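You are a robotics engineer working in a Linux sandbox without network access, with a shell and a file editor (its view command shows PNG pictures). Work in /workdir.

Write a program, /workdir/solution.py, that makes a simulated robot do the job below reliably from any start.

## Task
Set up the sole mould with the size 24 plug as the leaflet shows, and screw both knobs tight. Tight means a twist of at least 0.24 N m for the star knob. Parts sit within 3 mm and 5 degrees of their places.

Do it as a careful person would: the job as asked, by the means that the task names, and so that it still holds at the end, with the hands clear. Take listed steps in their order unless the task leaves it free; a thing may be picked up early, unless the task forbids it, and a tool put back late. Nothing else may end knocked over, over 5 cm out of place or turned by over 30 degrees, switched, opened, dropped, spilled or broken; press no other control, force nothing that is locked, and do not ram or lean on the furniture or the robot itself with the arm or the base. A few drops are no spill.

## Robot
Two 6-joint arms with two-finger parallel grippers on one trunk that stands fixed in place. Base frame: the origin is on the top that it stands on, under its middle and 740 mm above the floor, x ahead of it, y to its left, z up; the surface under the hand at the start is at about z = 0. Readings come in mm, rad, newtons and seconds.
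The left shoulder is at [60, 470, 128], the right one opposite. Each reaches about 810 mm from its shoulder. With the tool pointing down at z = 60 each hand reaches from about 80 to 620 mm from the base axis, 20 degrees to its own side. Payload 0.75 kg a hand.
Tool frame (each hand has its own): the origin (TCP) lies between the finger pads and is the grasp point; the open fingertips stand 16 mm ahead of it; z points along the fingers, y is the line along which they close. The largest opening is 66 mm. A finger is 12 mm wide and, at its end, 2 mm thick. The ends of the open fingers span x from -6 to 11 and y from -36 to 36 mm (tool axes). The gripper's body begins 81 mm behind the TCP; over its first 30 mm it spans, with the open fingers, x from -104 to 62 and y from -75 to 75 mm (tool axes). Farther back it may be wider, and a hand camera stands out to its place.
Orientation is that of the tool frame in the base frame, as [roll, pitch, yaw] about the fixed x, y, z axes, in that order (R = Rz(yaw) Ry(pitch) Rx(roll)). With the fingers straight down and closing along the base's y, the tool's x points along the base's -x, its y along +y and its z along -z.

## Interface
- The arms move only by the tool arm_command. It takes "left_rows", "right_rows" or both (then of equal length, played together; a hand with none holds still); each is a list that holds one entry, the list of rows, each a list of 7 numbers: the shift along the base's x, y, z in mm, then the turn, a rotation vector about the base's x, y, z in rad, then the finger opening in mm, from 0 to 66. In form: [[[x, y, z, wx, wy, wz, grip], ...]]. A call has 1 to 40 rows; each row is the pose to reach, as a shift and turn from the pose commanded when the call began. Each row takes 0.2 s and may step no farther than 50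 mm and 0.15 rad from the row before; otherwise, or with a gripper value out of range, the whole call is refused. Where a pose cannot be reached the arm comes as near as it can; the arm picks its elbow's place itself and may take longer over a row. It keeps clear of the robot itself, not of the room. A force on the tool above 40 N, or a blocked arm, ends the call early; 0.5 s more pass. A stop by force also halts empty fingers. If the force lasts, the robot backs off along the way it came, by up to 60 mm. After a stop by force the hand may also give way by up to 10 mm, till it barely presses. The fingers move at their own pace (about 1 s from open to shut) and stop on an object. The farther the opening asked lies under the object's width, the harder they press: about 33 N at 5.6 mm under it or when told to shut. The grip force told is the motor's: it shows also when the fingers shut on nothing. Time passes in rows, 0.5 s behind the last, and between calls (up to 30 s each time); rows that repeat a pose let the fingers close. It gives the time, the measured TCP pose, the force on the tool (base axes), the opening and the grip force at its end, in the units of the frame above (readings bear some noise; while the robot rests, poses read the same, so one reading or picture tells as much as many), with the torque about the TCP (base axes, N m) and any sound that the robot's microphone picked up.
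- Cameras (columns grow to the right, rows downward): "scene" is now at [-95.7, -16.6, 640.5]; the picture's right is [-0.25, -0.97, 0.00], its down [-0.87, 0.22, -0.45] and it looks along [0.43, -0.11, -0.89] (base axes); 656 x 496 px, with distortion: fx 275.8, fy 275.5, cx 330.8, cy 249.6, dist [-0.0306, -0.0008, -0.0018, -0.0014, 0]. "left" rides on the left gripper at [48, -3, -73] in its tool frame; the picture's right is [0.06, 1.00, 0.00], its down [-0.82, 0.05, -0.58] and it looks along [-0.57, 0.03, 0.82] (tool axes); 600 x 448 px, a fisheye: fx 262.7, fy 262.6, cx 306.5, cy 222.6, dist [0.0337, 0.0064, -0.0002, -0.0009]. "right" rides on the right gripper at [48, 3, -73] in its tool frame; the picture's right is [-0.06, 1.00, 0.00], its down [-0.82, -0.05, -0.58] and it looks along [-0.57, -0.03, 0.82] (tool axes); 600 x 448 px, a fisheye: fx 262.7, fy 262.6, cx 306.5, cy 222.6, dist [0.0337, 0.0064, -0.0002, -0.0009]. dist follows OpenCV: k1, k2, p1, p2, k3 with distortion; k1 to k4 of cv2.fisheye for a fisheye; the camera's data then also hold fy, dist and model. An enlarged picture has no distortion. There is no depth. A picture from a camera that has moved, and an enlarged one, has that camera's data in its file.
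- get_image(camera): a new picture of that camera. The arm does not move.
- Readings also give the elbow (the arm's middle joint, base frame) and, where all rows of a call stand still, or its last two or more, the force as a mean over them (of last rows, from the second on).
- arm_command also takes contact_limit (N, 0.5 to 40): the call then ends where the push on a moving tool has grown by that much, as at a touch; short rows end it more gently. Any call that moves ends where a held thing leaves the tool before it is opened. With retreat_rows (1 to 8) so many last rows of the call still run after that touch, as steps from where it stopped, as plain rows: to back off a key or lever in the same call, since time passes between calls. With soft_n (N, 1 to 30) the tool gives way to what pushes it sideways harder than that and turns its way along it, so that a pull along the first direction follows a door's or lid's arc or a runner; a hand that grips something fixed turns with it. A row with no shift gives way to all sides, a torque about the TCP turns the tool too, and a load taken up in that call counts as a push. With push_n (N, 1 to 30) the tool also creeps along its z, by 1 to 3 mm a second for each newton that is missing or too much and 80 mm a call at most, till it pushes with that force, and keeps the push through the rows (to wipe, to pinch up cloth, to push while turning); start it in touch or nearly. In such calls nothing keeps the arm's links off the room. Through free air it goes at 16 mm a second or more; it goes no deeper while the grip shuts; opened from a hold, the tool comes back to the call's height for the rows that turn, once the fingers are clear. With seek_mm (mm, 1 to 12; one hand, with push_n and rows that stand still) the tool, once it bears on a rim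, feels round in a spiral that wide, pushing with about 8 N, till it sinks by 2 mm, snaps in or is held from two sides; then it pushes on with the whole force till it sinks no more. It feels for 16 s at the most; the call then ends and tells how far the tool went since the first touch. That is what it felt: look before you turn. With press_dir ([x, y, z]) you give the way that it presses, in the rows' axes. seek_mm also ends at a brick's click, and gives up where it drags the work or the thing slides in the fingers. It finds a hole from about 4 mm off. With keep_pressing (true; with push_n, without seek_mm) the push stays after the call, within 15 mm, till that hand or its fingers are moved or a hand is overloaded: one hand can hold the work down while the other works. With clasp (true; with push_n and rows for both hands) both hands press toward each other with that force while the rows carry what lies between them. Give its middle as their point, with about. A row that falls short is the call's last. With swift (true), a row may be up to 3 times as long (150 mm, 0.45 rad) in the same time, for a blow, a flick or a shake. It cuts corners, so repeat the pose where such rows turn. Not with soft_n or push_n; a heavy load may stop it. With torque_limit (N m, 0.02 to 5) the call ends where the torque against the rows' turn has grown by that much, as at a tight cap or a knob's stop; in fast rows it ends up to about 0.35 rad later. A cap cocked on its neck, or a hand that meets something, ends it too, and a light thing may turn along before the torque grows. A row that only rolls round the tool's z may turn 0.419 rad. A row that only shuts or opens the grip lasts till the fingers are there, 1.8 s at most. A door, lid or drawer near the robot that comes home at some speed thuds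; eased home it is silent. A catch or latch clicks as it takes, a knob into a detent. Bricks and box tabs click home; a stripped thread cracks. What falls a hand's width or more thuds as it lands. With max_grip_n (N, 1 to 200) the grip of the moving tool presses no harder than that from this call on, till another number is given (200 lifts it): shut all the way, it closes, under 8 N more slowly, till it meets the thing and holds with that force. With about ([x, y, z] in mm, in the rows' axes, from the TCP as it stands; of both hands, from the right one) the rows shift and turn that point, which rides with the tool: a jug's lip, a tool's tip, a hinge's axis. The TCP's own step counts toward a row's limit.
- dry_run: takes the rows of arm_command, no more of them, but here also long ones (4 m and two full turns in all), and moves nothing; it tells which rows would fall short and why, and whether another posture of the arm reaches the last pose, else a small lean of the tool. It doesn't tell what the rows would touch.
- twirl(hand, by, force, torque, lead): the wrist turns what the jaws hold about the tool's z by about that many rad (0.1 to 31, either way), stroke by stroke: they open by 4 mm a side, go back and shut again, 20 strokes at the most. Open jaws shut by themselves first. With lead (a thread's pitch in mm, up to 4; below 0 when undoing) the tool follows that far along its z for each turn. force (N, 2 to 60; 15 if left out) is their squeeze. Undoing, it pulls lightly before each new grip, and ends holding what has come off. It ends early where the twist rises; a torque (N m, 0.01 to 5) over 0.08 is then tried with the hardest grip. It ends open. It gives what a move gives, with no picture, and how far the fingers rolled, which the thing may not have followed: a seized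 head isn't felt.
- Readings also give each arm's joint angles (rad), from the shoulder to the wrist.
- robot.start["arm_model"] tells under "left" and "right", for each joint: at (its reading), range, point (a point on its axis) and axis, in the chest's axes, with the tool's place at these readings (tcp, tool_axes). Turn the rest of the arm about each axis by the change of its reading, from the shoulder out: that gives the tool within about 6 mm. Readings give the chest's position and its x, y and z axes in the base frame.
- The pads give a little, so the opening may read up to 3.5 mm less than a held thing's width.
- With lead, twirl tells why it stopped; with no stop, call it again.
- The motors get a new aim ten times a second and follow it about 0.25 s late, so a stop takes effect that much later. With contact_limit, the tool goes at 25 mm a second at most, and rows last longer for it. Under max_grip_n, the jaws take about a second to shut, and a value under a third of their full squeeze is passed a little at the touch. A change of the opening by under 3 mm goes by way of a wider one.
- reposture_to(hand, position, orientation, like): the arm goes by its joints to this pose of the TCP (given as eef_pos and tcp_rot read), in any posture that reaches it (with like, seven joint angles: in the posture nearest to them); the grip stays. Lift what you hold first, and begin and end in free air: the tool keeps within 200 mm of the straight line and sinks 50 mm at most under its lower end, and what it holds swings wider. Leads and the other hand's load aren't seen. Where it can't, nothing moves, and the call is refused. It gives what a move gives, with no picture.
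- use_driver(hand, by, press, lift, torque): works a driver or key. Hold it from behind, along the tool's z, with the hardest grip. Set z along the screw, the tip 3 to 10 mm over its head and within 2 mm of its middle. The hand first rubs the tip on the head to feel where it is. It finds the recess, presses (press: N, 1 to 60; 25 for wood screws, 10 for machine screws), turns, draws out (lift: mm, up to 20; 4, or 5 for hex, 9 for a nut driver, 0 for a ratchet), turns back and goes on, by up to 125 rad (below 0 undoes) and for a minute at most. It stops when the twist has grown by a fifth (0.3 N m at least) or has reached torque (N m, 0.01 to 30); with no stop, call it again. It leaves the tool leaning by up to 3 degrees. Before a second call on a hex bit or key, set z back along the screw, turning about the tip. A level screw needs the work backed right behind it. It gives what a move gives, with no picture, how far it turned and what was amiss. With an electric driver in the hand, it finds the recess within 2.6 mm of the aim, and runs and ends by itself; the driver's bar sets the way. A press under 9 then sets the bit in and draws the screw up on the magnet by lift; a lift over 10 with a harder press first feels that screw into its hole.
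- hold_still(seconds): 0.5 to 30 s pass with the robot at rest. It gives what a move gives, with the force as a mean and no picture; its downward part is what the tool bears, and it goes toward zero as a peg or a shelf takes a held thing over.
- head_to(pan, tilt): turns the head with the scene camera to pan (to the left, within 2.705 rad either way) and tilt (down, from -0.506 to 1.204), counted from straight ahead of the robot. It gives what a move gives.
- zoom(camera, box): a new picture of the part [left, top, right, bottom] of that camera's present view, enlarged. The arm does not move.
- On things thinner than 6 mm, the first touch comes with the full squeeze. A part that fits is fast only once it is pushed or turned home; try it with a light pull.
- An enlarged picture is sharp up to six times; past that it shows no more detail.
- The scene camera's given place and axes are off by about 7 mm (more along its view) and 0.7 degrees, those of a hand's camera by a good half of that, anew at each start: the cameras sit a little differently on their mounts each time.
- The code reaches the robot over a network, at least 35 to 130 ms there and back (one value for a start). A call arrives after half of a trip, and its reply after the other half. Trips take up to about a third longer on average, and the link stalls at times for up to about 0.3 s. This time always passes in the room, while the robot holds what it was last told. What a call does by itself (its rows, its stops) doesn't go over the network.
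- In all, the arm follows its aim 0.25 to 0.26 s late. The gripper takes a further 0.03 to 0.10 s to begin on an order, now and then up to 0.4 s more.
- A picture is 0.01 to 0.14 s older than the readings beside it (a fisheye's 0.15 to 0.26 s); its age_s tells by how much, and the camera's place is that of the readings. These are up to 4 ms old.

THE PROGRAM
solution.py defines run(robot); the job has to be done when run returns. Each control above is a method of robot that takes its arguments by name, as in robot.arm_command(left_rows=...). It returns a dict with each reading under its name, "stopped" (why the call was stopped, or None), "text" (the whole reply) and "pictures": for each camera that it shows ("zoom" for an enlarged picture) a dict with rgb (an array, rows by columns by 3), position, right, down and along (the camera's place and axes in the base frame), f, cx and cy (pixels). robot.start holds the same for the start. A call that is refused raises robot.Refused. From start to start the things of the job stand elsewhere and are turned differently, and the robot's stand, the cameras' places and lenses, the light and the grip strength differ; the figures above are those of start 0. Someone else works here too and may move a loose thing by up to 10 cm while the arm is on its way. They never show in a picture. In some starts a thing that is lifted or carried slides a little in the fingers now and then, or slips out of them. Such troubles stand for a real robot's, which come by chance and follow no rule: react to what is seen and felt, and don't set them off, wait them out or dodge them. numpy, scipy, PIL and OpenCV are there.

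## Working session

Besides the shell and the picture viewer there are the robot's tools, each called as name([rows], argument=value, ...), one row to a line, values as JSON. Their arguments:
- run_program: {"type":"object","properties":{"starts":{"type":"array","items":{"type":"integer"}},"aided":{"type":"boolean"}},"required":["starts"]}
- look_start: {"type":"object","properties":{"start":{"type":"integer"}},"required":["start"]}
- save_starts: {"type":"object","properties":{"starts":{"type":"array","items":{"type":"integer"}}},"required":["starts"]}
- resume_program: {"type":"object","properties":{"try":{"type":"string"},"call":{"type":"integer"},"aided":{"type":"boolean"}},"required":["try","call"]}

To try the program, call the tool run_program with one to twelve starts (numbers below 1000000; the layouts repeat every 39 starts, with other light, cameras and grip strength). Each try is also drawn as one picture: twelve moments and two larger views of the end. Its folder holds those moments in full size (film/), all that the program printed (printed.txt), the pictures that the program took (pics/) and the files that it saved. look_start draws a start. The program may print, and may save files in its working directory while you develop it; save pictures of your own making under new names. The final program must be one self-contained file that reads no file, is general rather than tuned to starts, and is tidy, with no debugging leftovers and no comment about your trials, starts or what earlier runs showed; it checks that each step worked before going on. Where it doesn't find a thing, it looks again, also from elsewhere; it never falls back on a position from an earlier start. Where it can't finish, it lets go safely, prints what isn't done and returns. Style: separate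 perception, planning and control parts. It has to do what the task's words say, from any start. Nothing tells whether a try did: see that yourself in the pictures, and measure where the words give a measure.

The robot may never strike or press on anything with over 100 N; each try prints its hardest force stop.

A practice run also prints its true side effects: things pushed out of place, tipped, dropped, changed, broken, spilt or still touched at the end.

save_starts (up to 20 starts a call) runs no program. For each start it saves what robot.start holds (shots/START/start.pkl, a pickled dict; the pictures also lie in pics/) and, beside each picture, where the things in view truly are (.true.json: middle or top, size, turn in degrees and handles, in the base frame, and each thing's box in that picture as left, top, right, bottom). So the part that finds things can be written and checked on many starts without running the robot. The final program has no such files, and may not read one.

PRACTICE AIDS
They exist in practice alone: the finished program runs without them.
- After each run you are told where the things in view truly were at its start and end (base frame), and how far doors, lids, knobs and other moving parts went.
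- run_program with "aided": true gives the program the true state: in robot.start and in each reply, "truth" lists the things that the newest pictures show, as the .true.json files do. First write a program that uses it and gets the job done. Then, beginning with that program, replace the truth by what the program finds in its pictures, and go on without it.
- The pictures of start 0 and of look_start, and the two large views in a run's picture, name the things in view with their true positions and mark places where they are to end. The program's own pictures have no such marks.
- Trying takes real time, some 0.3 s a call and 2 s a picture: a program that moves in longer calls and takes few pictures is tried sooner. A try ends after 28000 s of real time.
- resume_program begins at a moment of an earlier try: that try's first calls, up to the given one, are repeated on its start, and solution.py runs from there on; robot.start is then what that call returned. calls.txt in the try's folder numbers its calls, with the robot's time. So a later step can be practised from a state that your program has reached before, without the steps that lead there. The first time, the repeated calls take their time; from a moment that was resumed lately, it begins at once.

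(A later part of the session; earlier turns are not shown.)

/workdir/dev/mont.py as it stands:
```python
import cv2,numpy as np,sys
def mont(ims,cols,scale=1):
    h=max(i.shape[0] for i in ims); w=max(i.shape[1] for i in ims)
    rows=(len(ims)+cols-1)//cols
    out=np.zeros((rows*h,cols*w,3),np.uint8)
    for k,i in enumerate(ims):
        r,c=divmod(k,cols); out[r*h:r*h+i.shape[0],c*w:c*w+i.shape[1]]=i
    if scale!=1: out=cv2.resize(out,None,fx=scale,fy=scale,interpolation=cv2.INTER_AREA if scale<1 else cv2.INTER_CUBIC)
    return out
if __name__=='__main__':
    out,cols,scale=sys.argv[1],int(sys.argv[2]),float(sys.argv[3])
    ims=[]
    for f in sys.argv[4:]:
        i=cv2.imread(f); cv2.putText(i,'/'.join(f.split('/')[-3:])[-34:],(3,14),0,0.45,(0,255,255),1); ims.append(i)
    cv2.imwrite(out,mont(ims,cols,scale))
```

```bash
cd /workdir; ls -la . src dev runs | head -120; cat dev/build.sh; wc -l src/*.py
```

```text
.:
total 72
drwxr-xr-x  9 agent agent  4096 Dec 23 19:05 .
drwxr-xr-x 22 root  root   4096 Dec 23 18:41 ..
drwxr-xr-x  2 agent agent  4096 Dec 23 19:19 dev
drwxr-xr-x  2 agent agent  4096 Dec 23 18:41 pics
drwxr-xr-x 13 agent agent  4096 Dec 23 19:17 runs
drwxr-xr-x 41 agent agent  4096 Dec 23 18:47 shots
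-rw-r--r--  1 agent agent 32920 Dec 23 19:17 solution.py
drwxr-xr-x  2 agent agent  4096 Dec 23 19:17 src
drwxr-xr-x  3 agent agent  4096 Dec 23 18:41 start0
drwxr-xr-x  2 agent agent  4096 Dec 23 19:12 tmp

dev:
total 100
drwxr-xr-x 2 agent agent 4096 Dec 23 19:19 .
drwxr-xr-x 9 agent agent 4096 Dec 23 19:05 ..
-rwxr-xr-x 1 agent agent   55 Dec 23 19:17 build.sh
-rw-r--r-- 1 agent agent 1778 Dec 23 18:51 cam.py
-rw-r--r-- 1 agent agent  881 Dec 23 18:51 e2.py
-rw-r--r-- 1 agent agent  758 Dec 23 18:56 e3.py
-rw-r--r-- 1 agent agent 1974 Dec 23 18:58 e4.py
-rw-r--r-- 1 agent agent 1938 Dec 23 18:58 exp.py
-rw-r--r-- 1 agent agent 1379 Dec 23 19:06 fing.py
-rw-r--r-- 1 agent agent 2984 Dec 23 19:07 fing2.py
-rw-r--r-- 1 agent agent 3459 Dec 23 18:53 geo0.py
-rw-r--r-- 1 agent agent 1073 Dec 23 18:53 geo1.py
-rw-r--r-- 1 agent agent  316 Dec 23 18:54 geo2.py
-rw-r--r-- 1 agent agent 1562 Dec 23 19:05 geo3.py
-rw-r--r-- 1 agent agent 1748 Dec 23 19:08 hand1.py
-rw-r--r-- 1 agent agent  454 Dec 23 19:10 hand2.py
-rw-r--r-- 1 agent agent 1759 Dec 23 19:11 hand3.py
-rw-r--r-- 1 agent agent 2116 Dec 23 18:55 kin.py
-rw-r--r-- 1 agent agent 1269 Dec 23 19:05 lib.py
-rwxr-xr-x 1 agent agent  110 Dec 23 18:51 mk.sh
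-rw-r--r-- 1 agent agent  729 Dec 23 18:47 mont.py
-rw-r--r-- 1 agent agent 5706 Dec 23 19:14 shape.py
-rw-r--r-- 1 agent agent  596 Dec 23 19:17 t1.py
-rw-r--r-- 1 agent agent  583 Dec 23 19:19 t1a.py

runs:
total 52
drwxr-xr-x 13 agent agent 4096 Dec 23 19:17 .
drwxr-xr-x  9 agent agent 4096 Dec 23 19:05 ..
drwxr-xr-x  3 agent agent 4096 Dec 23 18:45 002_start1
drwxr-xr-x  4 agent agent 4096 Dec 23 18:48 004_start5
drwxr-xr-x  4 agent agent 4096 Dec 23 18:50 005_start5
drwxr-xr-x  4 agent agent 4096 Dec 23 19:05 006_start10
drwxr-xr-x  4 agent agent 4096 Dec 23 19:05 006_start3
drwxr-xr-x  4 agent agent 4096 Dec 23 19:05 006_start9
drwxr-xr-x  4 agent agent 4096 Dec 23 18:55 007_start6
drwxr-xr-x  4 agent agent 4096 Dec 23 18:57 008_start6
drwxr-xr-x  4 agent agent 4096 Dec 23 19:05 009_start24
drwxr-xr-x  4 agent agent 4096 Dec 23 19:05 009_start7
drwxr-xr-x  4 agent agent 4096 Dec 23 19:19 010_start6

src:
total 52
drwxr-xr-x 2 agent agent  4096 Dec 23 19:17 .
drwxr-xr-x 9 agent agent  4096 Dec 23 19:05 ..
-rw-r--r-- 1 agent agent   491 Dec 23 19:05 00_head.py
-rw-r--r-- 1 agent agent  2056 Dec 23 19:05 10_geometry.py
-rw-r--r-- 1 agent agent  2107 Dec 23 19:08 15_arms.py
-rw-r--r-- 1 agent agent  7324 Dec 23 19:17 20_shapes.py
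-rw-r--r-- 1 agent agent 10394 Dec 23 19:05 30_camera.py
-rw-r--r-- 1 agent agent  3313 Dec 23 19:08 35_fingers.py
-rw-r--r-- 1 agent agent  3154 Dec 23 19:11 38_calibration.py
-rw-r--r-- 1 agent agent  3485 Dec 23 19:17 70_hand.py
#!/bin/bash
cd /workdir; cat src/*.py $@ > solution.py
   11 src/00_head.py
   84 src/10_geometry.py
   41 src/15_arms.py
  137 src/20_shapes.py
  211 src/30_camera.py
   75 src/35_fingers.py
   63 src/38_calibration.py
   78 src/70_hand.py
  700 total
```

```bash
cd /workdir; cat src/00_head.py src/10_geometry.py src/15_arms.py src/20_shapes.py
```

```text
"""Sets up the sole mould: heel and toe, waist, size 24 plug, ring plate, top plate, two knobs.

The file has four parts: geometry (frames, the arms, the shapes of the parts), perception, planning and
control. Lengths are in mm, angles in rad. Poses are 4 x 4 matrices in the world frame, which is the base
frame as the scene camera sees it, levelled on the table top.
"""
import cv2
import numpy as np
from scipy.interpolate import CubicSpline
from scipy.spatial.transform import Rotation

# ======================================================================================================
# Geometry
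# ======================================================================================================

UP = np.array([0.0, 0.0, 1.0])


def turn(vector):
    return cv2.Rodrigues(np.asarray(vector, float))[0]


def turn_vector(rotation):
    return Rotation.from_matrix(rotation).as_rotvec()


def about_y(angle):
    c, s = np.cos(angle), np.sin(angle)
    return np.array([[c, 0, s], [0, 1, 0], [-s, 0, c]])


def about_z(angle):
    c, s = np.cos(angle), np.sin(angle)
    return np.array([[c, -s, 0], [s, c, 0], [0, 0, 1]])


def frame(rotation=None, place=(0, 0, 0)):
    pose = np.eye(4)
    if rotation is not None:
        pose[:3, :3] = rotation
    pose[:3, 3] = place
    return pose


def flat(x, y, yaw=0.0, z=0.0):
    return frame(about_z(yaw), (x, y, z))


def inverse(pose):
    return frame(pose[:3, :3].T, -pose[:3, :3].T @ pose[:3, 3])


def carry(pose, points):
    return np.asarray(points, float) @ pose[:3, :3].T + pose[:3, 3]


def shifted(pose, by):
    return frame(pose[:3, :3], pose[:3, 3] + by)


def nudged(pose, step):
    """The pose shifted by step[:3] and turned about its own origin by step[3:], both in world axes."""
    return frame(turn(step[3:]) @ pose[:3, :3], pose[:3, 3] + step[:3])


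def difference(pose, other):
    """The step that takes other to pose."""
    return np.r_[pose[:3, 3] - other[:3, 3], turn_vector(pose[:3, :3] @ other[:3, :3].T)]


def yaw_of(pose):
    return np.arctan2(pose[1, 0], pose[0, 0])


def tilt_of(pose):
    return np.arccos(np.clip(pose[2, 2], -1, 1))


def wrapped(angle, period=2 * np.pi):
    return (angle + period / 2) % period - period / 2


def norm(vectors):
    return np.linalg.norm(vectors, axis=-1)


def unit(vectors):
    return vectors / (norm(vectors)[..., None] + 1e-12)


def fingers_down(yaw):
    """The tool's axes with the fingers straight down and its x along the given heading."""
    return about_z(yaw) @ np.diag([1.0, -1.0, -1.0])


# ---- The arms. Joints: waist, shoulder, elbow, forearm roll, wrist pitch, wrist roll. ----

SIDES = {"left": -1, "right": 1}
UPPER_ARM = np.array([59.55, 0.0, 300.0])
FOREARM = 300.0
WRIST_TO_TCP = 199.7


class Kinematics:
    def __init__(self, start, side):
        model = start["arm_model"][side]
        self.sense = SIDES[side]
        self.shoulder = np.add(model["point"][1], start["chest position"])
        self.limits = np.delete(np.array(model["range"]), 2, 0)

    def chain(self, joints):
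        """The tool's pose, and a point on each joint's axis with that axis."""
        rotation, point, points, axes = np.eye(3), self.shoulder, [], []
        links = (0 * UP, UPPER_ARM, FOREARM * UP, 0 * UP, 0 * UP, WRIST_TO_TCP * UP)
        for angle, rolls, link in zip(joints, (1, 0, 0, 1, 0, 1), links):
            points.append(point)
            axes.append(self.sense * rotation[:, 2] if rolls else rotation[:, 1])
            rotation = rotation @ (about_z(self.sense * angle) if rolls else about_y(angle))
            point = point + rotation @ link
        return frame(rotation, point), np.array(points), np.array(axes)

    def pose(self, joints):
        return self.chain(joints)[0]

    def joints(self, pose):
        """The joint angles with the elbow up; a pose out of reach gives the stretched arm."""
        wrist = pose[:3, 3] - WRIST_TO_TCP * pose[:3, 2] - self.shoulder
        heading, out = np.arctan2(wrist[1], wrist[0]), np.hypot(wrist[0], wrist[1])
        upper, kink = norm(UPPER_ARM), np.arctan2(UPPER_ARM[0], UPPER_ARM[2])
        bend = np.arccos(np.clip((wrist @ wrist - upper ** 2 - FOREARM ** 2) / (2 * upper * FOREARM), -1, 1))
        lift = np.arctan2(out, wrist[2]) - np.arctan2(FOREARM * np.sin(bend), upper + FOREARM * np.cos(bend)) - kink
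        hand = (about_z(heading) @ about_y(lift + bend + kink)).T @ pose[:3, :3]
        return np.array([self.sense * heading, lift, bend + kink, self.sense * np.arctan2(hand[1, 2], hand[0, 2]),
                         np.arccos(np.clip(hand[2, 2], -1, 1)), self.sense * np.arctan2(hand[2, 1], -hand[2, 0])])


# ---- Shapes. A part's frame lies under its middle, with x from heel to toe. ----

def respaced(points, step=0.5):
    loop = np.r_[points, points[:1]]
    run = np.r_[0, np.cumsum(norm(np.diff(loop, axis=0)))]
    at = np.linspace(0, run[-1], int(run[-1] / step), endpoint=False)
    return np.c_[np.interp(at, run, loop[:, 0]), np.interp(at, run, loop[:, 1])]


def outward(outline):
    along = unit(np.roll(outline, -1, 0) - np.roll(outline, 1, 0))
    return np.c_[along[:, 1], -along[:, 0]]


def circle(radius, middle=(0, 0), ripple=0.0):
    angle = np.linspace(0, 2 * np.pi, 240, endpoint=False)
    return respaced((radius + ripple * np.cos(6 * angle))[:, None] * np.c_[np.cos(angle), np.sin(angle)] + middle)


def rectangle(length, width, radius=0.0, middle=(0, 0)):
    points = []
    for k, corner in enumerate([(1, 1), (-1, 1), (-1, -1), (1, -1)]):
        angle = np.linspace(k, k + 1, 8) * np.pi / 2
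        centre = np.multiply(corner, (length / 2 - radius, width / 2 - radius))
        points.extend(centre + (radius + 1e-3) * np.c_[np.cos(angle), np.sin(angle)])
    return respaced(np.array(points) + middle)


SOLE_POINTS = [
    (78.0, 3.0), (76.7, 10.4), (70.6, 19.1), (60.0, 26.0), (49.9, 29.6), (39.9, 31.1), (30.0, 31.4), (20.0, 30.5),
    (10.0, 28.5), (0.1, 26.3), (-10.0, 25.0), (-20.0, 24.7), (-35.0, 24.9), (-50.0, 24.7), (-60.0, 23.2),
    (-70.2, 18.3), (-76.3, 9.6), (-77.9, -1.0), (-76.0, -10.5), (-69.8, -18.7), (-59.9, -23.6), (-50.0, -25.3),
    (-35.0, -26.0), (-20.0, -27.2), (-5.0, -29.2), (10.0, -31.3), (20.0, -32.2), (30.0, -32.0), (40.0, -30.5),
    (50.0, -27.8), (60.2, -23.3), (70.2, -15.6), (76.5, -5.0)]


def sole(inset=0.0, first=-99.0, last=99.0):
    """The cavity's outline, drawn in by inset and cut off at two places along its length."""
    loop = np.array(SOLE_POINTS + SOLE_POINTS[:1], float)
    run = np.r_[0, np.cumsum(norm(np.diff(loop, axis=0)))]
    outline = CubicSpline(run, loop, bc_type="periodic")(np.linspace(0, run[-1], 1600, endpoint=False))
    outline -= inset * outward(outline)
    return respaced(outline[(outline[:, 0] >= first) & (outline[:, 0] <= last)])


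class Prism:
    """An upright prism with holes. edges names the edges that show: t(op), b(ottom) and s(ides)."""

    def __init__(self, outline, bottom, top, holes=(), edges="tbs", hole_edges="tb"):
        self.bottom, self.top = bottom, top
        self.loops = [(outline, outward(outline), edges)] + [(hole, -outward(hole), hole_edges) for hole in holes]
        self.corner = outline.min(0) - 12
        size = np.ceil((outline.max(0) + 12 - self.corner) * 4).astype(int)
        inside = np.zeros(size[::-1], np.uint8)
        for k, (loop, _, _) in enumerate(self.loops):
            cv2.fillPoly(inside, [np.rint((loop - self.corner) * 64).astype(np.int32)], int(k == 0), shift=4)
        self.depth = (cv2.distanceTransform(inside, cv2.DIST_L2, 5)
                      - cv2.distanceTransform(1 - inside, cv2.DIST_L2, 5)) / 4

    def depth_at(self, points):
        """How far the points lie inside the outline, seen from above; below zero outside it."""
        cell = np.rint((points[..., :2] - self.corner) * 4).astype(int)
        return self.depth[np.clip(cell[..., 1], 0, len(self.depth) - 1),
                          np.clip(cell[..., 0], 0, self.depth.shape[1] - 1)]

    def hides(self, points, eye, margin):
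        """Which points the prism covers, grown by margin, for an eye that lies above them."""
        rise = np.maximum(eye[2] - points[:, 2], 1e-3)
        low = np.maximum(self.bottom, points[:, 2] + 0.8)
        heights = low[:, None] + (self.top - low)[:, None] * np.linspace(0, 1, 7)
        passing = points[:, None] + ((heights - points[:, 2:]) / rise[:, None])[..., None] * (eye - points)[:, None]
        return (low < self.top) & (self.depth_at(passing).max(1) > -margin)

    def edge_points(self, eye, spacing):
        """Rows of point, direction and weight along the edges that are turned to the eye."""
        rows = []
        for loop, normal, edges in self.loops:
            facing = np.sum(normal * unit(eye[:2] - loop), 1)
            wall = np.sum(normal * (eye[:2] - loop), 1) / np.hypot(norm(eye[:2] - loop), eye[2] - self.bottom)
            smooth = np.sum(np.roll(normal, 2, 0) * np.roll(normal, -2, 0), 1) > 0.7
            chosen = smooth & (np.arange(len(loop)) % int(np.clip(spacing * 2, 1, len(loop) // 12)) == 0)
            along = np.c_[-normal[:, 1], normal[:, 0], np.zeros(len(loop))]
            for letter, height, keep, weight in (("t", self.top, chosen, 1.0),
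                                                 ("b", self.bottom, chosen & (wall > 0.1), 0.5)):
                if letter in edges:
                    count = keep.sum()
                    rows.append(np.c_[loop[keep], np.full(count, height), along[keep], np.full(count, weight)])
            if "s" in edges:
                heights = np.arange(self.bottom + 1.5, self.top - 1, min(spacing, 3.0))
                for k in np.flatnonzero(facing * np.roll(facing, -1) < 0):
                    rows.append(np.c_[np.tile(loop[k], (len(heights), 1)), heights,
                                      np.tile([0, 0, 1, 0.7], (len(heights), 1))])
        return np.concatenate(rows) if rows else np.zeros((0, 7))


MOULD_TOP = 25.6
CAVITY_FLOOR = 17.8
INSERT_HEIGHT = 15.7
RING_THICKNESS = 13.9
TOP_THICKNESS = 10.1
PLATES_TOP = MOULD_TOP + RING_THICKNESS + TOP_THICKNESS
STUD_TOP = 59.8
POSTS = ((-86.0, -37.0), (86.0, 37.0))
PLUG_IN_WAIST = (-1.0, 0.1)
PLATE_HOLES = [circle(6.75, POSTS[0]), circle(8.75, POSTS[1])]

# Where each part's frame lies in the mould's frame when the part is in its place.
SEATS = {
    "heel": flat(-54.0, -0.65, z=CAVITY_FLOOR),
    "toe": flat(44.1, -0.4, z=CAVITY_FLOOR),
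    "waist": flat(-9.9, -1.3, z=CAVITY_FLOOR),
    "plug": flat(-10.9, -1.2, z=CAVITY_FLOOR),
    "ring": flat(0, 0, z=MOULD_TOP),
    "top": flat(0, 0, z=MOULD_TOP + RING_THICKNESS),
}

SHAPES = {
    "mould": [Prism(rectangle(230, 144), CAVITY_FLOOR, MOULD_TOP, [sole(0.15)], edges="t"),
              Prism(rectangle(230, 144), 0, CAVITY_FLOOR, edges="b"),
              Prism(circle(5.9, POSTS[0]), MOULD_TOP, 46, edges="bs"),
              Prism(circle(7.95, POSTS[1]), MOULD_TOP, 46, edges="bs"),
              Prism(circle(3.9, POSTS[0]), 50, STUD_TOP - 1, edges="s"),
              Prism(circle(3.9, POSTS[1]), 50, STUD_TOP - 1, edges="s"),
              Prism(circle(3.0, POSTS[0]), STUD_TOP - 1, STUD_TOP, edges="t"),
              Prism(circle(3.0, POSTS[1]), STUD_TOP - 1, STUD_TOP, edges="t")],
    "heel": [Prism(sole(0.87, last=-30.7) - (-54.0, -0.65), 0, INSERT_HEIGHT)],
    "toe": [Prism(sole(0.81, first=10.9) - (44.1, -0.4), 0, INSERT_HEIGHT)],
    "waist": [Prism(sole(1.11, -27.75, 13.35) - (-7.2, -1.2), 0, INSERT_HEIGHT, [circle(9.46, PLUG_IN_WAIST)])],
    "plug": [Prism(circle(8.8), 0, 15.4)],
    "ring": [Prism(rectangle(210, 110, 6.3), 0, RING_THICKNESS, [sole()] + PLATE_HOLES)],
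    "top": [Prism(rectangle(210, 110, 6.3), 0, TOP_THICKNESS, PLATE_HOLES, hole_edges="t"),
            Prism(rectangle(60, 12.2, 1), TOP_THICKNESS, 35, edges="bs"),
            Prism(rectangle(68, 21, 2), 35, 42, edges="")],
    "knob": [Prism(circle(16.76, ripple=1.31), 12.9, 26.5), Prism(circle(12.15), 0, 12.9, edges="bs")],
}
```

```bash
cd /workdir; cat src/30_camera.py src/35_fingers.py
```

```text
# ======================================================================================================
# Perception
# ======================================================================================================

class Picture:
    """One picture with its lens. Points are given in the camera's frame."""

    def __init__(self, data):
        self.rgb = np.ascontiguousarray(data["rgb"][..., :3])
        self.size = np.array(self.rgb.shape[1::-1])
        self.focal = np.array([data["f"], data.get("fy", data["f"])], float)
        self.centre = np.array([data["cx"], data["cy"]], float)
        self.model, self.dist = data.get("model"), data.get("dist")
        axes = Rotation.from_matrix(np.array([data["right"], data["down"], data["along"]], float).T)
        self.reported = frame(axes.as_matrix(), data["position"])
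        self.smooth = cv2.GaussianBlur(self.rgb.astype(np.float32), (0, 0), 0.7)
        self.usable = np.zeros(self.rgb.shape[:2], np.uint8)
        self.usable[3:-3, 3:-3] = 1

    def pixels(self, points):
        x, y, z = np.moveaxis(np.asarray(points, float), -1, 0)
        k = self.dist
        if self.model == "fisheye":
            radius = np.hypot(x, y) + 1e-9
            angle = np.arctan2(radius, z)
            scale = angle * np.polyval([k[3], k[2], k[1], k[0], 1], angle ** 2) / radius
            u, v = x * scale, y * scale
        else:
            u, v = x / np.maximum(z, 1e-3), y / np.maximum(z, 1e-3)
            if k is not None:
                r2 = np.minimum(u * u + v * v, 4.0)
                scale = np.polyval([k[4], k[1], k[0], 1], r2)
                u, v = (u * scale + 2 * k[2] * u * v + k[3] * (r2 + 2 * u * u),
                        v * scale + 2 * k[3] * u * v + k[2] * (r2 + 2 * v * v))
        return np.stack([u, v], -1) * self.focal + self.centre

    def gradient(self, points):
        """The pixels' derivative by the points, n x 2 x 3."""
        here = self.pixels(points)
        return np.stack([(self.pixels(points + step) - here) * 100 for step in np.eye(3) / 100], -1)

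    def shows(self, pixels):
        cell = np.clip(np.rint(pixels), 0, self.size - 1).astype(int)
        return self.usable[cell[..., 1], cell[..., 0]] > 0

    def colours(self, pixels):
        pixels = np.asarray(pixels, np.float32)
        return cv2.remap(self.smooth, pixels[..., 0], pixels[..., 1], cv2.INTER_LINEAR,
                         borderMode=cv2.BORDER_REPLICATE)

    def contrast(self, pixels, normals, offsets):
        """The strength of an edge at each offset along each normal, against the brightness there."""
        line = pixels[:, None] + normals[:, None] * offsets[None, :, None]
        across, along = normals[:, None] * 0.7, np.c_[-normals[:, 1], normals[:, 0]][:, None]
        ahead = sum(self.colours(line + across + k * along) for k in (-1, 0, 1)) / 3
        behind = sum(self.colours(line - across + k * along) for k in (-1, 0, 1)) / 3
        step = norm(ahead - behind)
        return step, step / (40 + (ahead + behind).mean(-1) / 2)


class Belief:
    """A pose and its covariance, in the terms of nudged()."""

    def __init__(self, pose, spread):
        self.pose = pose
        self.cov = np.diag(np.square(spread)) if np.ndim(spread) == 1 else spread

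    @property
    def place(self):
        return self.pose[:3, 3]


class Thing(Belief):
    def __init__(self, kind, pose, spread=np.zeros(6)):
        super().__init__(pose, spread)
        self.kind, self.shape = kind, SHAPES[kind]


class View(Belief):
    """The pictures that one camera took from one pose."""

    def __init__(self, pictures, pose, spread=np.zeros(6)):
        super().__init__(pose, spread)
        self.pictures = pictures


class Trace:
    """The edge points of one thing that one picture should show."""

    def __init__(self, view, picture, thing, others):
        self.view, self.picture, self.thing = view, picture, thing
        eye = carry(inverse(thing.pose), view.place)
        spacing = max(4 * norm(eye) / picture.focal[0], 3.0 if thing.kind in LARGE else 1.2)
        rows = np.concatenate([prism.edge_points(eye, spacing) for prism in thing.shape])
        rows = rows[picture.shows(picture.pixels(carry(inverse(view.pose) @ thing.pose, rows[:, :3])))]
        for prism in thing.shape:
            own = abs(prism.depth_at(rows[:, :3])) < 0.5
            rows = rows[~np.where(own, prism.hides(rows[:, :3], eye, -0.6), prism.hides(rows[:, :3], eye, 0.7))]
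        for other in others:
            if other is not thing and len(rows) and may_cover(other, thing, view.place):
                back = inverse(other.pose)
                for prism in other.shape:
                    rows = rows[~prism.hides(carry(back @ thing.pose, rows[:, :3]), carry(back, view.place), 0.7)]
        self.points, self.directions, self.weights = rows[:, :3], rows[:, 3:6], rows[:, 6]

    def project(self):
        """Sets the points' pixels, their edges' normals and the pixels' derivatives by the two poses."""
        world = carry(self.thing.pose, self.points)
        axes = self.view.pose[:3, :3]
        local = (world - self.view.place) @ axes
        self.pixels = self.picture.pixels(local)
        slope = self.picture.gradient(local) @ axes.T
        along = unit(np.einsum("nij,nj->ni", slope, self.directions @ self.thing.pose[:3, :3].T))
        self.normals = np.c_[along[:, 1], -along[:, 0]]
        self.by_thing = np.concatenate([slope, np.cross((world - self.thing.place)[:, None], slope)], -1)
        self.by_view = -np.concatenate([slope, np.cross((world - self.view.place)[:, None], slope)], -1)

    def match(self, reach):
        """Finds for each point the most likely edge within reach pixels; returns its offset and weight."""
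        offsets = np.arange(-np.ceil(reach) - 1, np.ceil(reach) + 1.1, 0.5)
        step, strength = self.picture.contrast(self.pixels, self.normals, offsets)
        peak = np.zeros(step.shape, bool)
        peak[:, 1:-1] = (step[:, 1:-1] >= step[:, :-2]) & (step[:, 1:-1] > step[:, 2:])
        merit = peak * np.sqrt(np.minimum(strength, 0.5)) * np.exp(-0.7 * (offsets / reach) ** 2)
        rows, best = np.arange(len(step)), np.clip(merit.argmax(1), 1, len(offsets) - 2)
        before, at, after = step[rows, best - 1], step[rows, best], step[rows, best + 1]
        offset = offsets[best] + np.clip(0.25 * (before - after) / np.minimum(before - 2 * at + after, -1e-6), -1, 1)
        return offset, peak[rows, best] * np.clip((strength[rows, best] - 0.03) / 0.1, 0, 1)


LARGE = ("mould", "ring", "top")
RADIUS = {kind: max(norm(prism.loops[0][0]).max() for prism in shape) for kind, shape in SHAPES.items()}


def may_cover(other, thing, eye):
    sight = unit(thing.place - eye)
    return norm(np.cross(other.place - eye, sight)) < RADIUS[other.kind] + RADIUS[thing.kind] + 40


def traces_of(views, things, others):
    traces = [Trace(view, picture, thing, others) for view in views for picture in view.pictures for thing in things]
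    traces = [trace for trace in traces if len(trace.points) >= 6]
    for trace in traces:
        trace.project()
    return traces


def fit(views, things, others=(), reaches=(6, 4, 3, 2, 1.5, 1.5)):
    """Moves the views and things, as far as their covariances allow, till the edges meet the pictures."""
    free = [item for item in list(views) + list(things) if item.cov.any()]
    slot = {id(item): slice(6 * k, 6 * k + 6) for k, item in enumerate(free)}
    priors = [(item.pose, np.linalg.inv(item.cov + np.diag([1e-6] * 3 + [1e-10] * 3))) for item in free]
    for round_, reach in enumerate(reaches):
        if round_ % 3 == 0:
            traces = traces_of(views, things, list(things) + list(others))
        matrix, vector = np.zeros((6 * len(free),) * 2), np.zeros(6 * len(free))
        for item, (pose, information) in zip(free, priors):
            at = slot[id(item)]
            matrix[at, at] = information
            vector[at] = information @ difference(pose, item.pose)
        for trace in traces:
            trace.project()
            offset, weight = trace.match(reach)
            # Neighbouring points share their errors, so a long trace counts for less per point.
            weight = weight * trace.weights / (1 + (offset / (0.4 * reach)) ** 2) / (0.3 + len(offset) / 200)
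            parts = [(slot[id(item)], np.einsum("ni,nij->nj", trace.normals, slope))
                     for item, slope in ((trace.view, trace.by_view), (trace.thing, trace.by_thing))
                     if id(item) in slot]
            for at, rows in parts:
                vector[at] += rows.T @ (weight * offset)
                for other, columns in parts:
                    matrix[at, other] += rows.T @ (weight[:, None] * columns)
        cov = np.linalg.inv(matrix)
        for item in free:
            item.pose = nudged(item.pose, (cov @ vector)[slot[id(item)]])
    for item in free:
        item.cov = cov[slot[id(item)], slot[id(item)]]


def support(views, thing, others=()):
    """The share of the thing's visible edge points that lie on an edge, and how many are visible."""
    hits = total = count = 0
    for trace in traces_of(views, [thing], others):
        offset, weight = trace.match(2.0)
        hits += np.sum(trace.weights * weight * np.exp(-(offset / 1.5) ** 2))
        total += trace.weights.sum()
        count += len(offset)
    return hits / max(total, 1), count


def sweep(traces, slopes, steps, reach=60):
    """Scores each row of steps by how well the traces meet edges when moved along their slopes."""
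    offsets = np.arange(-reach, reach + 1.0)
    score = np.zeros(len(steps))
    total = 0
    for trace, slope in zip(traces, slopes):
        stride = max(1, len(trace.points) // 150)
        pixels, normals, weights = trace.pixels[::stride], trace.normals[::stride], trace.weights[::stride]
        strength = np.clip((trace.picture.contrast(pixels, normals, offsets)[1] - 0.03) / 0.15, 0, 1)
        strength = cv2.GaussianBlur(strength, (5, 1), 1.0)
        across = np.einsum("ni,nij->nj", normals, slope[::stride]) @ steps.T
        cell = np.clip(np.rint(across).astype(int) + reach, 0, 2 * reach)
        score += weights @ np.take_along_axis(strength, cell, 1)
        total += weights.sum()
    return score / max(total, 1)


def grid(*axes):
    return np.stack(np.meshgrid(*axes, indexing="ij"), -1).reshape(-1, len(axes))


# ---- The fingers as the hand's camera sees them, in the tool's frame; y counts outward from the pad. ----

FINGER_EDGES = [((7.35, -0.05, 16.0), (-2.3, -0.1, 16.0)),
                ((-2.3, -0.1, 16.0), (-20.65, 5.0, -35.0)),
                ((7.35, 2.0, 16.0), (13.1, 13.9, -12.0))]
FINGER_HULLS = [[(7.4, 0, 16), (-2.3, 0, 16), (7.4, 2, 16), (15, 18, -21), (-28, 7, -56), (-28, 10, -81),
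                 (12, 30, -40), (5, 12, -81)],
                [(13, 18, -19), (17, 20, -36), (17, 43, -36), (24, 45, -50), (26, 43, -70), (-20, 45, -81),
                 (0, 45, -30), (-22, 14, -81), (25, 25, -70)]]


def finger_points(points, opening, side):
    points = np.array(points, float)
    points[..., 1] = side * (points[..., 1] + opening / 2)
    return points


class FingerOutline:
    """Stands in for a prism: the straight edges that outline both fingertips."""

    def __init__(self, opening):
        rows = []
        for side in (-1, 1):
            for start, end in finger_points(FINGER_EDGES, opening, side):
                share = np.linspace(0.12, 0.9, 24)[:, None]
                rows.append(np.c_[start + share * (end - start), np.tile([*unit(end - start), 1.0], (24, 1))])
        self.rows = np.concatenate(rows)

    def edge_points(self, eye, spacing):
        return self.rows

    def depth_at(self, points):
        return np.zeros(len(points))

    def hides(self, points, eye, margin):
        return np.zeros(len(points), bool)


def mask_rim(picture):
    """Leaves out the dark corners of a fisheye picture."""
    if picture.model == "fisheye":
        columns, rows = np.meshgrid(np.arange(picture.size[0]), np.arange(picture.size[1]))
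        picture.usable[np.hypot(columns - picture.centre[0], rows - picture.centre[1]) > 1.1 * picture.focal[0]] = 0


def mask_fingers(picture, mount, opening):
    cover = np.zeros_like(picture.usable)
    for side in (-1, 1):
        for hull in FINGER_HULLS:
            corners = carry(inverse(mount), finger_points(hull, opening, side))
            corners = corners[:, None, None] + np.linspace(0, 1, 7)[:, None] * (corners - corners[:, None])[:, :, None]
            corners = corners.reshape(-1, 3)
            pixels = picture.pixels(corners[corners[:, 2] > (-99 if picture.model == "fisheye" else 8)])
            cv2.fillConvexPoly(cover, cv2.convexHull(np.rint(pixels).astype(np.int32)), 1)
    picture.usable[cv2.dilate(cover, np.ones((7, 7), np.uint8)) > 0] = 0


def find_mount(pictures, nominal, opening):
    """Where the camera truly sits in the tool's frame, from the fingertips in its pictures."""
    fingers = Thing("plug", frame())
    fingers.shape = [FingerOutline(opening)]
    axes = nominal[:3, :3]
    spread = np.zeros((6, 6))
    spread[:3, :3] = axes @ np.diag([4.0, 4.0, 8.0]) ** 2 @ axes.T
    spread[3:, 3:] = np.eye(3) * 0.005 ** 2
    view = View(pictures, nominal, spread)
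    for size in (1.0, 0.3):
        traces = traces_of([view], [fingers], ())
        steps = size * grid(np.arange(-9, 9.1, 0.6), np.arange(-9, 9.1, 0.6), np.arange(-15, 15.1, 1.0)) @ axes.T
        score = sweep(traces, [trace.by_view[..., :3] for trace in traces], steps, reach=90)
        view.pose = shifted(view.pose, steps[score.argmax()])
    fit([view], [fingers])
    return view.pose, support([view], fingers)[0]
```

```bash
cd /workdir; cat src/38_calibration.py src/70_hand.py dev/lib.py dev/t1.py dev/t1a.py
```

```text
# ---- Where the hands truly are ----

class Calibration:
    """Learns from the hand camera's sightings how the true tool pose differs from the one that is read.

    The unknowns: an offset for each joint, the sag of shoulder, elbow and wrist, the place and turn of
    the arm's foot, the lengths of the links, and a small shift and turn of the tool.
    """

    SPREAD = np.array([0.02, 0.015, 0.02, 0.06, 0.06, 0.05] + [0.015, 0.015, 0.01] + [10, 10, 1.5, 0.003, 0.003, 0.015]
                      + [1.5, 1.5, 1.5, 1.5] + [0.7, 0.3, 0.7, 0.005, 0.005, 0.005])
    PLAY = np.array([0.0015, 0.001, 0.0015, 0.003, 0.003, 0.004])

    def __init__(self, arm):
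        self.arm = arm
        self.values = np.zeros(len(self.SPREAD))
        self.cov = np.diag(self.SPREAD ** 2)
        self.sightings = []

    def model(self, joints):
        """The true tool pose, its derivative by the unknowns and that by the joints."""
        pose, points, axes = self.arm.chain(joints)
        masses = ((points[1] + points[2]) / 2, (points[2] + points[3]) / 2, points[3] + 100 * pose[:3, 2])
        loads = [sum(axes[k] @ np.cross(mass - points[k], -UP) for mass in masses[first:]) / scale
                 for k, first, scale in ((1, 0, 1000), (2, 1, 450), (4, 2, 100))]
        sag = np.eye(6)[:, [1, 2, 4]] * loads
        pose, points, axes = self.arm.chain(joints + self.values[:6] + sag @ self.values[6:9])
        by_joints = np.r_[np.cross(axes, pose[:3, 3] - points).T, axes.T]
        foot = np.eye(6)
        foot[:3, 3:] = np.cross(np.eye(3), pose[:3, 3] - self.arm.shoulder).T
        links = np.zeros((6, 4))
        links[:3] = np.array([unit(points[2] - points[1]), axes[3], axes[1], pose[:3, 2]]).T
        rigid = np.c_[foot, links, np.kron(np.eye(2), pose[:3, :3])]
        return nudged(pose, rigid @ self.values[9:]), np.c_[by_joints, by_joints @ sag, rigid], by_joints

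    def believe(self, joints):
        pose, slope, by_joints = self.model(joints)
        return Belief(pose, slope @ self.cov @ slope.T + (by_joints * self.PLAY ** 2) @ by_joints.T)

    def learn(self, joints, seen):
        self.sightings = self.sightings[-39:] + [(joints, seen)]
        for _ in range(2):
            matrix, vector = np.diag(self.SPREAD ** -2.0), -self.values / self.SPREAD ** 2
            for joints, seen in self.sightings:
                pose, slope, by_joints = self.model(joints)
                miss = difference(seen.pose, pose)
                information = np.linalg.inv(2 * seen.cov + (by_joints * self.PLAY ** 2) @ by_joints.T)
                if seen is not self.sightings[-1][1]:
                    information /= 1 + miss @ information @ miss / 30
                matrix += slope.T @ information @ slope
                vector += slope.T @ information @ miss
            self.cov = np.linalg.inv(matrix)
            self.values += self.cov @ vector


def moved_by(belief, offset):
    """The belief about a frame that rides on the given one."""
    pose = belief.pose @ offset
    lever = np.eye(6)
    lever[:3, 3:] = np.cross(np.eye(3), pose[:3, 3] - belief.place).T
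    return Belief(pose, lever @ belief.cov @ lever.T)


# ======================================================================================================
# Control
# ======================================================================================================

OPEN = 66.0


class Hand:
    """Moves one arm to true poses, making up for its calibration and for the friction in its joints."""

    FRICTION = np.array([0.003, 0.013, 0.005, 0.0025, 0.002, 0.004])

    def __init__(self, robot, side):
        self.robot, self.side = robot, side
        self.arm = Kinematics(robot.start, side)
        self.calibration = Calibration(self.arm)
        self.grip = OPEN
        self.lead = np.zeros(6)
        self.remainder = np.zeros(6)
        self.take(robot.start)

    def take(self, reply):
        side = self.side
        self.reply = reply
        self.read = frame(Rotation.from_euler("xyz", reply[side + "_tcp_rot"]).as_matrix(), reply[side + "_eef_pos"])
        self.joints = self.arm.joints(self.read)
        self.opening = reply[side + "_gripper_width"]
        self.force = np.array(reply[side + "_force"])
        return reply

    @property
    def pose(self):
        return nudged(self.calibration.model(self.joints)[0], self.remainder)

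    def joints_for(self, pose):
        """The joint readings at which the tool truly has this pose."""
        wanted, asked = nudged(pose, -self.remainder), pose
        for _ in range(4):
            joints = self.arm.joints(asked)
            asked = nudged(asked, difference(wanted, self.calibration.model(joints)[0]))
        return self.arm.joints(asked)

    def rows(self, path, start, pace):
        """Batches of rows that lead the command from start through a list of joint angles."""
        poses, before = [], start
        for joints in path:
            probes = [self.arm.pose(before + (joints - before) * k / 8) for k in range(9)]
            steps = np.array([difference(b, a) for a, b in zip(probes, probes[1:])])
            count = int(np.ceil(8 * max(norm(steps[:, :3]).max() / pace, norm(steps[:, 3:]).max() / 0.14, 0.1)))
            poses += [self.arm.pose(before + (joints - before) * (k + 1) / count) for k in range(count)]
            before = joints
        origin, batches = self.arm.pose(start), [[]]
        for previous, pose in zip([origin] + poses, poses):
            if len(batches[-1]) == 40 or norm(difference(pose, origin)[3:]) > 2.8:
                origin = previous
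                batches.append([])
            batches[-1].append([*map(float, difference(pose, origin)), float(self.grip)])
        return batches

    def send(self, rows, **options):
        return self.take(self.robot.arm_command(**{self.side + "_rows": [rows]}, **options))

    def follow(self, path, pace=40.0, **options):
        """Leads the joints through a list of angles; tells whether nothing stopped them."""
        command, lead, before, commands = self.joints + self.lead, self.lead, self.joints, []
        for joints in path:
            share = np.clip((joints - before) / 0.003, -1, 1)
            lead = lead + share ** 2 * (np.sign(share) * self.FRICTION - lead)
            commands.append(joints + lead)
            before = joints
        for rows in self.rows(commands, command, pace):
            if self.send(rows, **options)["stopped"]:
                self.lead = np.zeros(6)
                return False
        self.lead = np.clip(commands[-1] - self.joints, -1.2 * self.FRICTION, 1.2 * self.FRICTION)
        return True


import glob,sys,json,pickle,os
for f in sorted(glob.glob('/workdir/src/*.py')): exec(compile(open(f).read(),f,'exec'),globals())
sys.path.insert(0,'/workdir/dev')
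from mont import mont
np.set_printoptions(precision=2,suppress=True,linewidth=170)
def pdata(f):
    p=json.load(open(f.replace('.png','.json'))); p['rgb']=cv2.imread(f)[:,:,::-1].copy(); return p
def pic(f): return Picture(pdata(f))
def draw(view,things,k=0,scale=1,others=()):
    p=view.pictures[k];im=cv2.resize(p.rgb[:,:,::-1],None,fx=scale,fy=scale,interpolation=cv2.INTER_CUBIC).copy()
    for t in traces_of([View([p],view.pose)],things,list(things)+list(others)):
        o,w=t.match(2)
        for uv,a,b in zip(t.pixels,o,w):
            cv2.circle(im,tuple(np.rint(((uv+.5)*scale-.5)*16).astype(int).tolist()),12,(0,255,0) if b>.3 and abs(a)<1.2 else (255,0,255),-1,cv2.LINE_AA,4)
    return im
KIND={'heel':'heel','toe':'toe','waist':'waist','size':'plug','star':'knob','ring':'ring','top':'top'}
def truths(th): return [(KIND[t['name'].split()[0]],flat(*t['centre'][:2],np.radians(t['yaw']))) for t in th if t['name'].split()[0] in KIND]
def mould_truth(th):
    pl=sorted([t['centre'] for t in th if t['name']=='size plug' and t['yaw']==-90]);return flat(pl[0][0]+110,pl[0][1]+310,-np.pi/2)
import pickle
def run(robot):
    rng=np.random.default_rng(0);out=[]
    for side,P in (('right',[340,-60,110]),('left',[250,300,100])):
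        h=Hand(robot,side);B=frame(fingers_down(np.pi*.7),P);h.follow([h.joints_for(B)])
        for k in range(24):
            T=shifted(B,np.r_[rng.normal(0,4,2),0])
            if k%3==0: h.follow([h.joints_for(shifted(T,[0,0,40]))])
            for it in range(4):
                q=h.joints_for(T);q0=h.joints;l0=h.lead;h.follow([q],pace=20);out.append((side,k,it,q0,l0,q,h.joints,difference(h.pose,T),h.force))
    pickle.dump(out,open('o.pkl','wb'))
import sys,pickle,numpy as np
np.set_printoptions(precision=1,suppress=True,linewidth=200)
o=pickle.load(open(sys.argv[1]+'/o.pkl','rb'))
for side in('right','left'):
  for big in(True,False):
    for it in range(4):
        D=np.array([r[7] for r in o if r[0]==side and r[2]==it and (r[1]%3==0)==big]);J=np.array([r[6]-r[5] for r in o if r[0]==side and r[2]==it and (r[1]%3==0)==big])
        print(side,big,it,np.sqrt((D**2).mean(0))*[1,1,1,57,57,57],np.sqrt((J**2).mean(0))*1000)
for r in o[12:28]: print(r[1],r[2],'want',(r[5]-r[3])*1000,'got',(r[6]-r[3])*1000,'lead',r[4]*1000)
```

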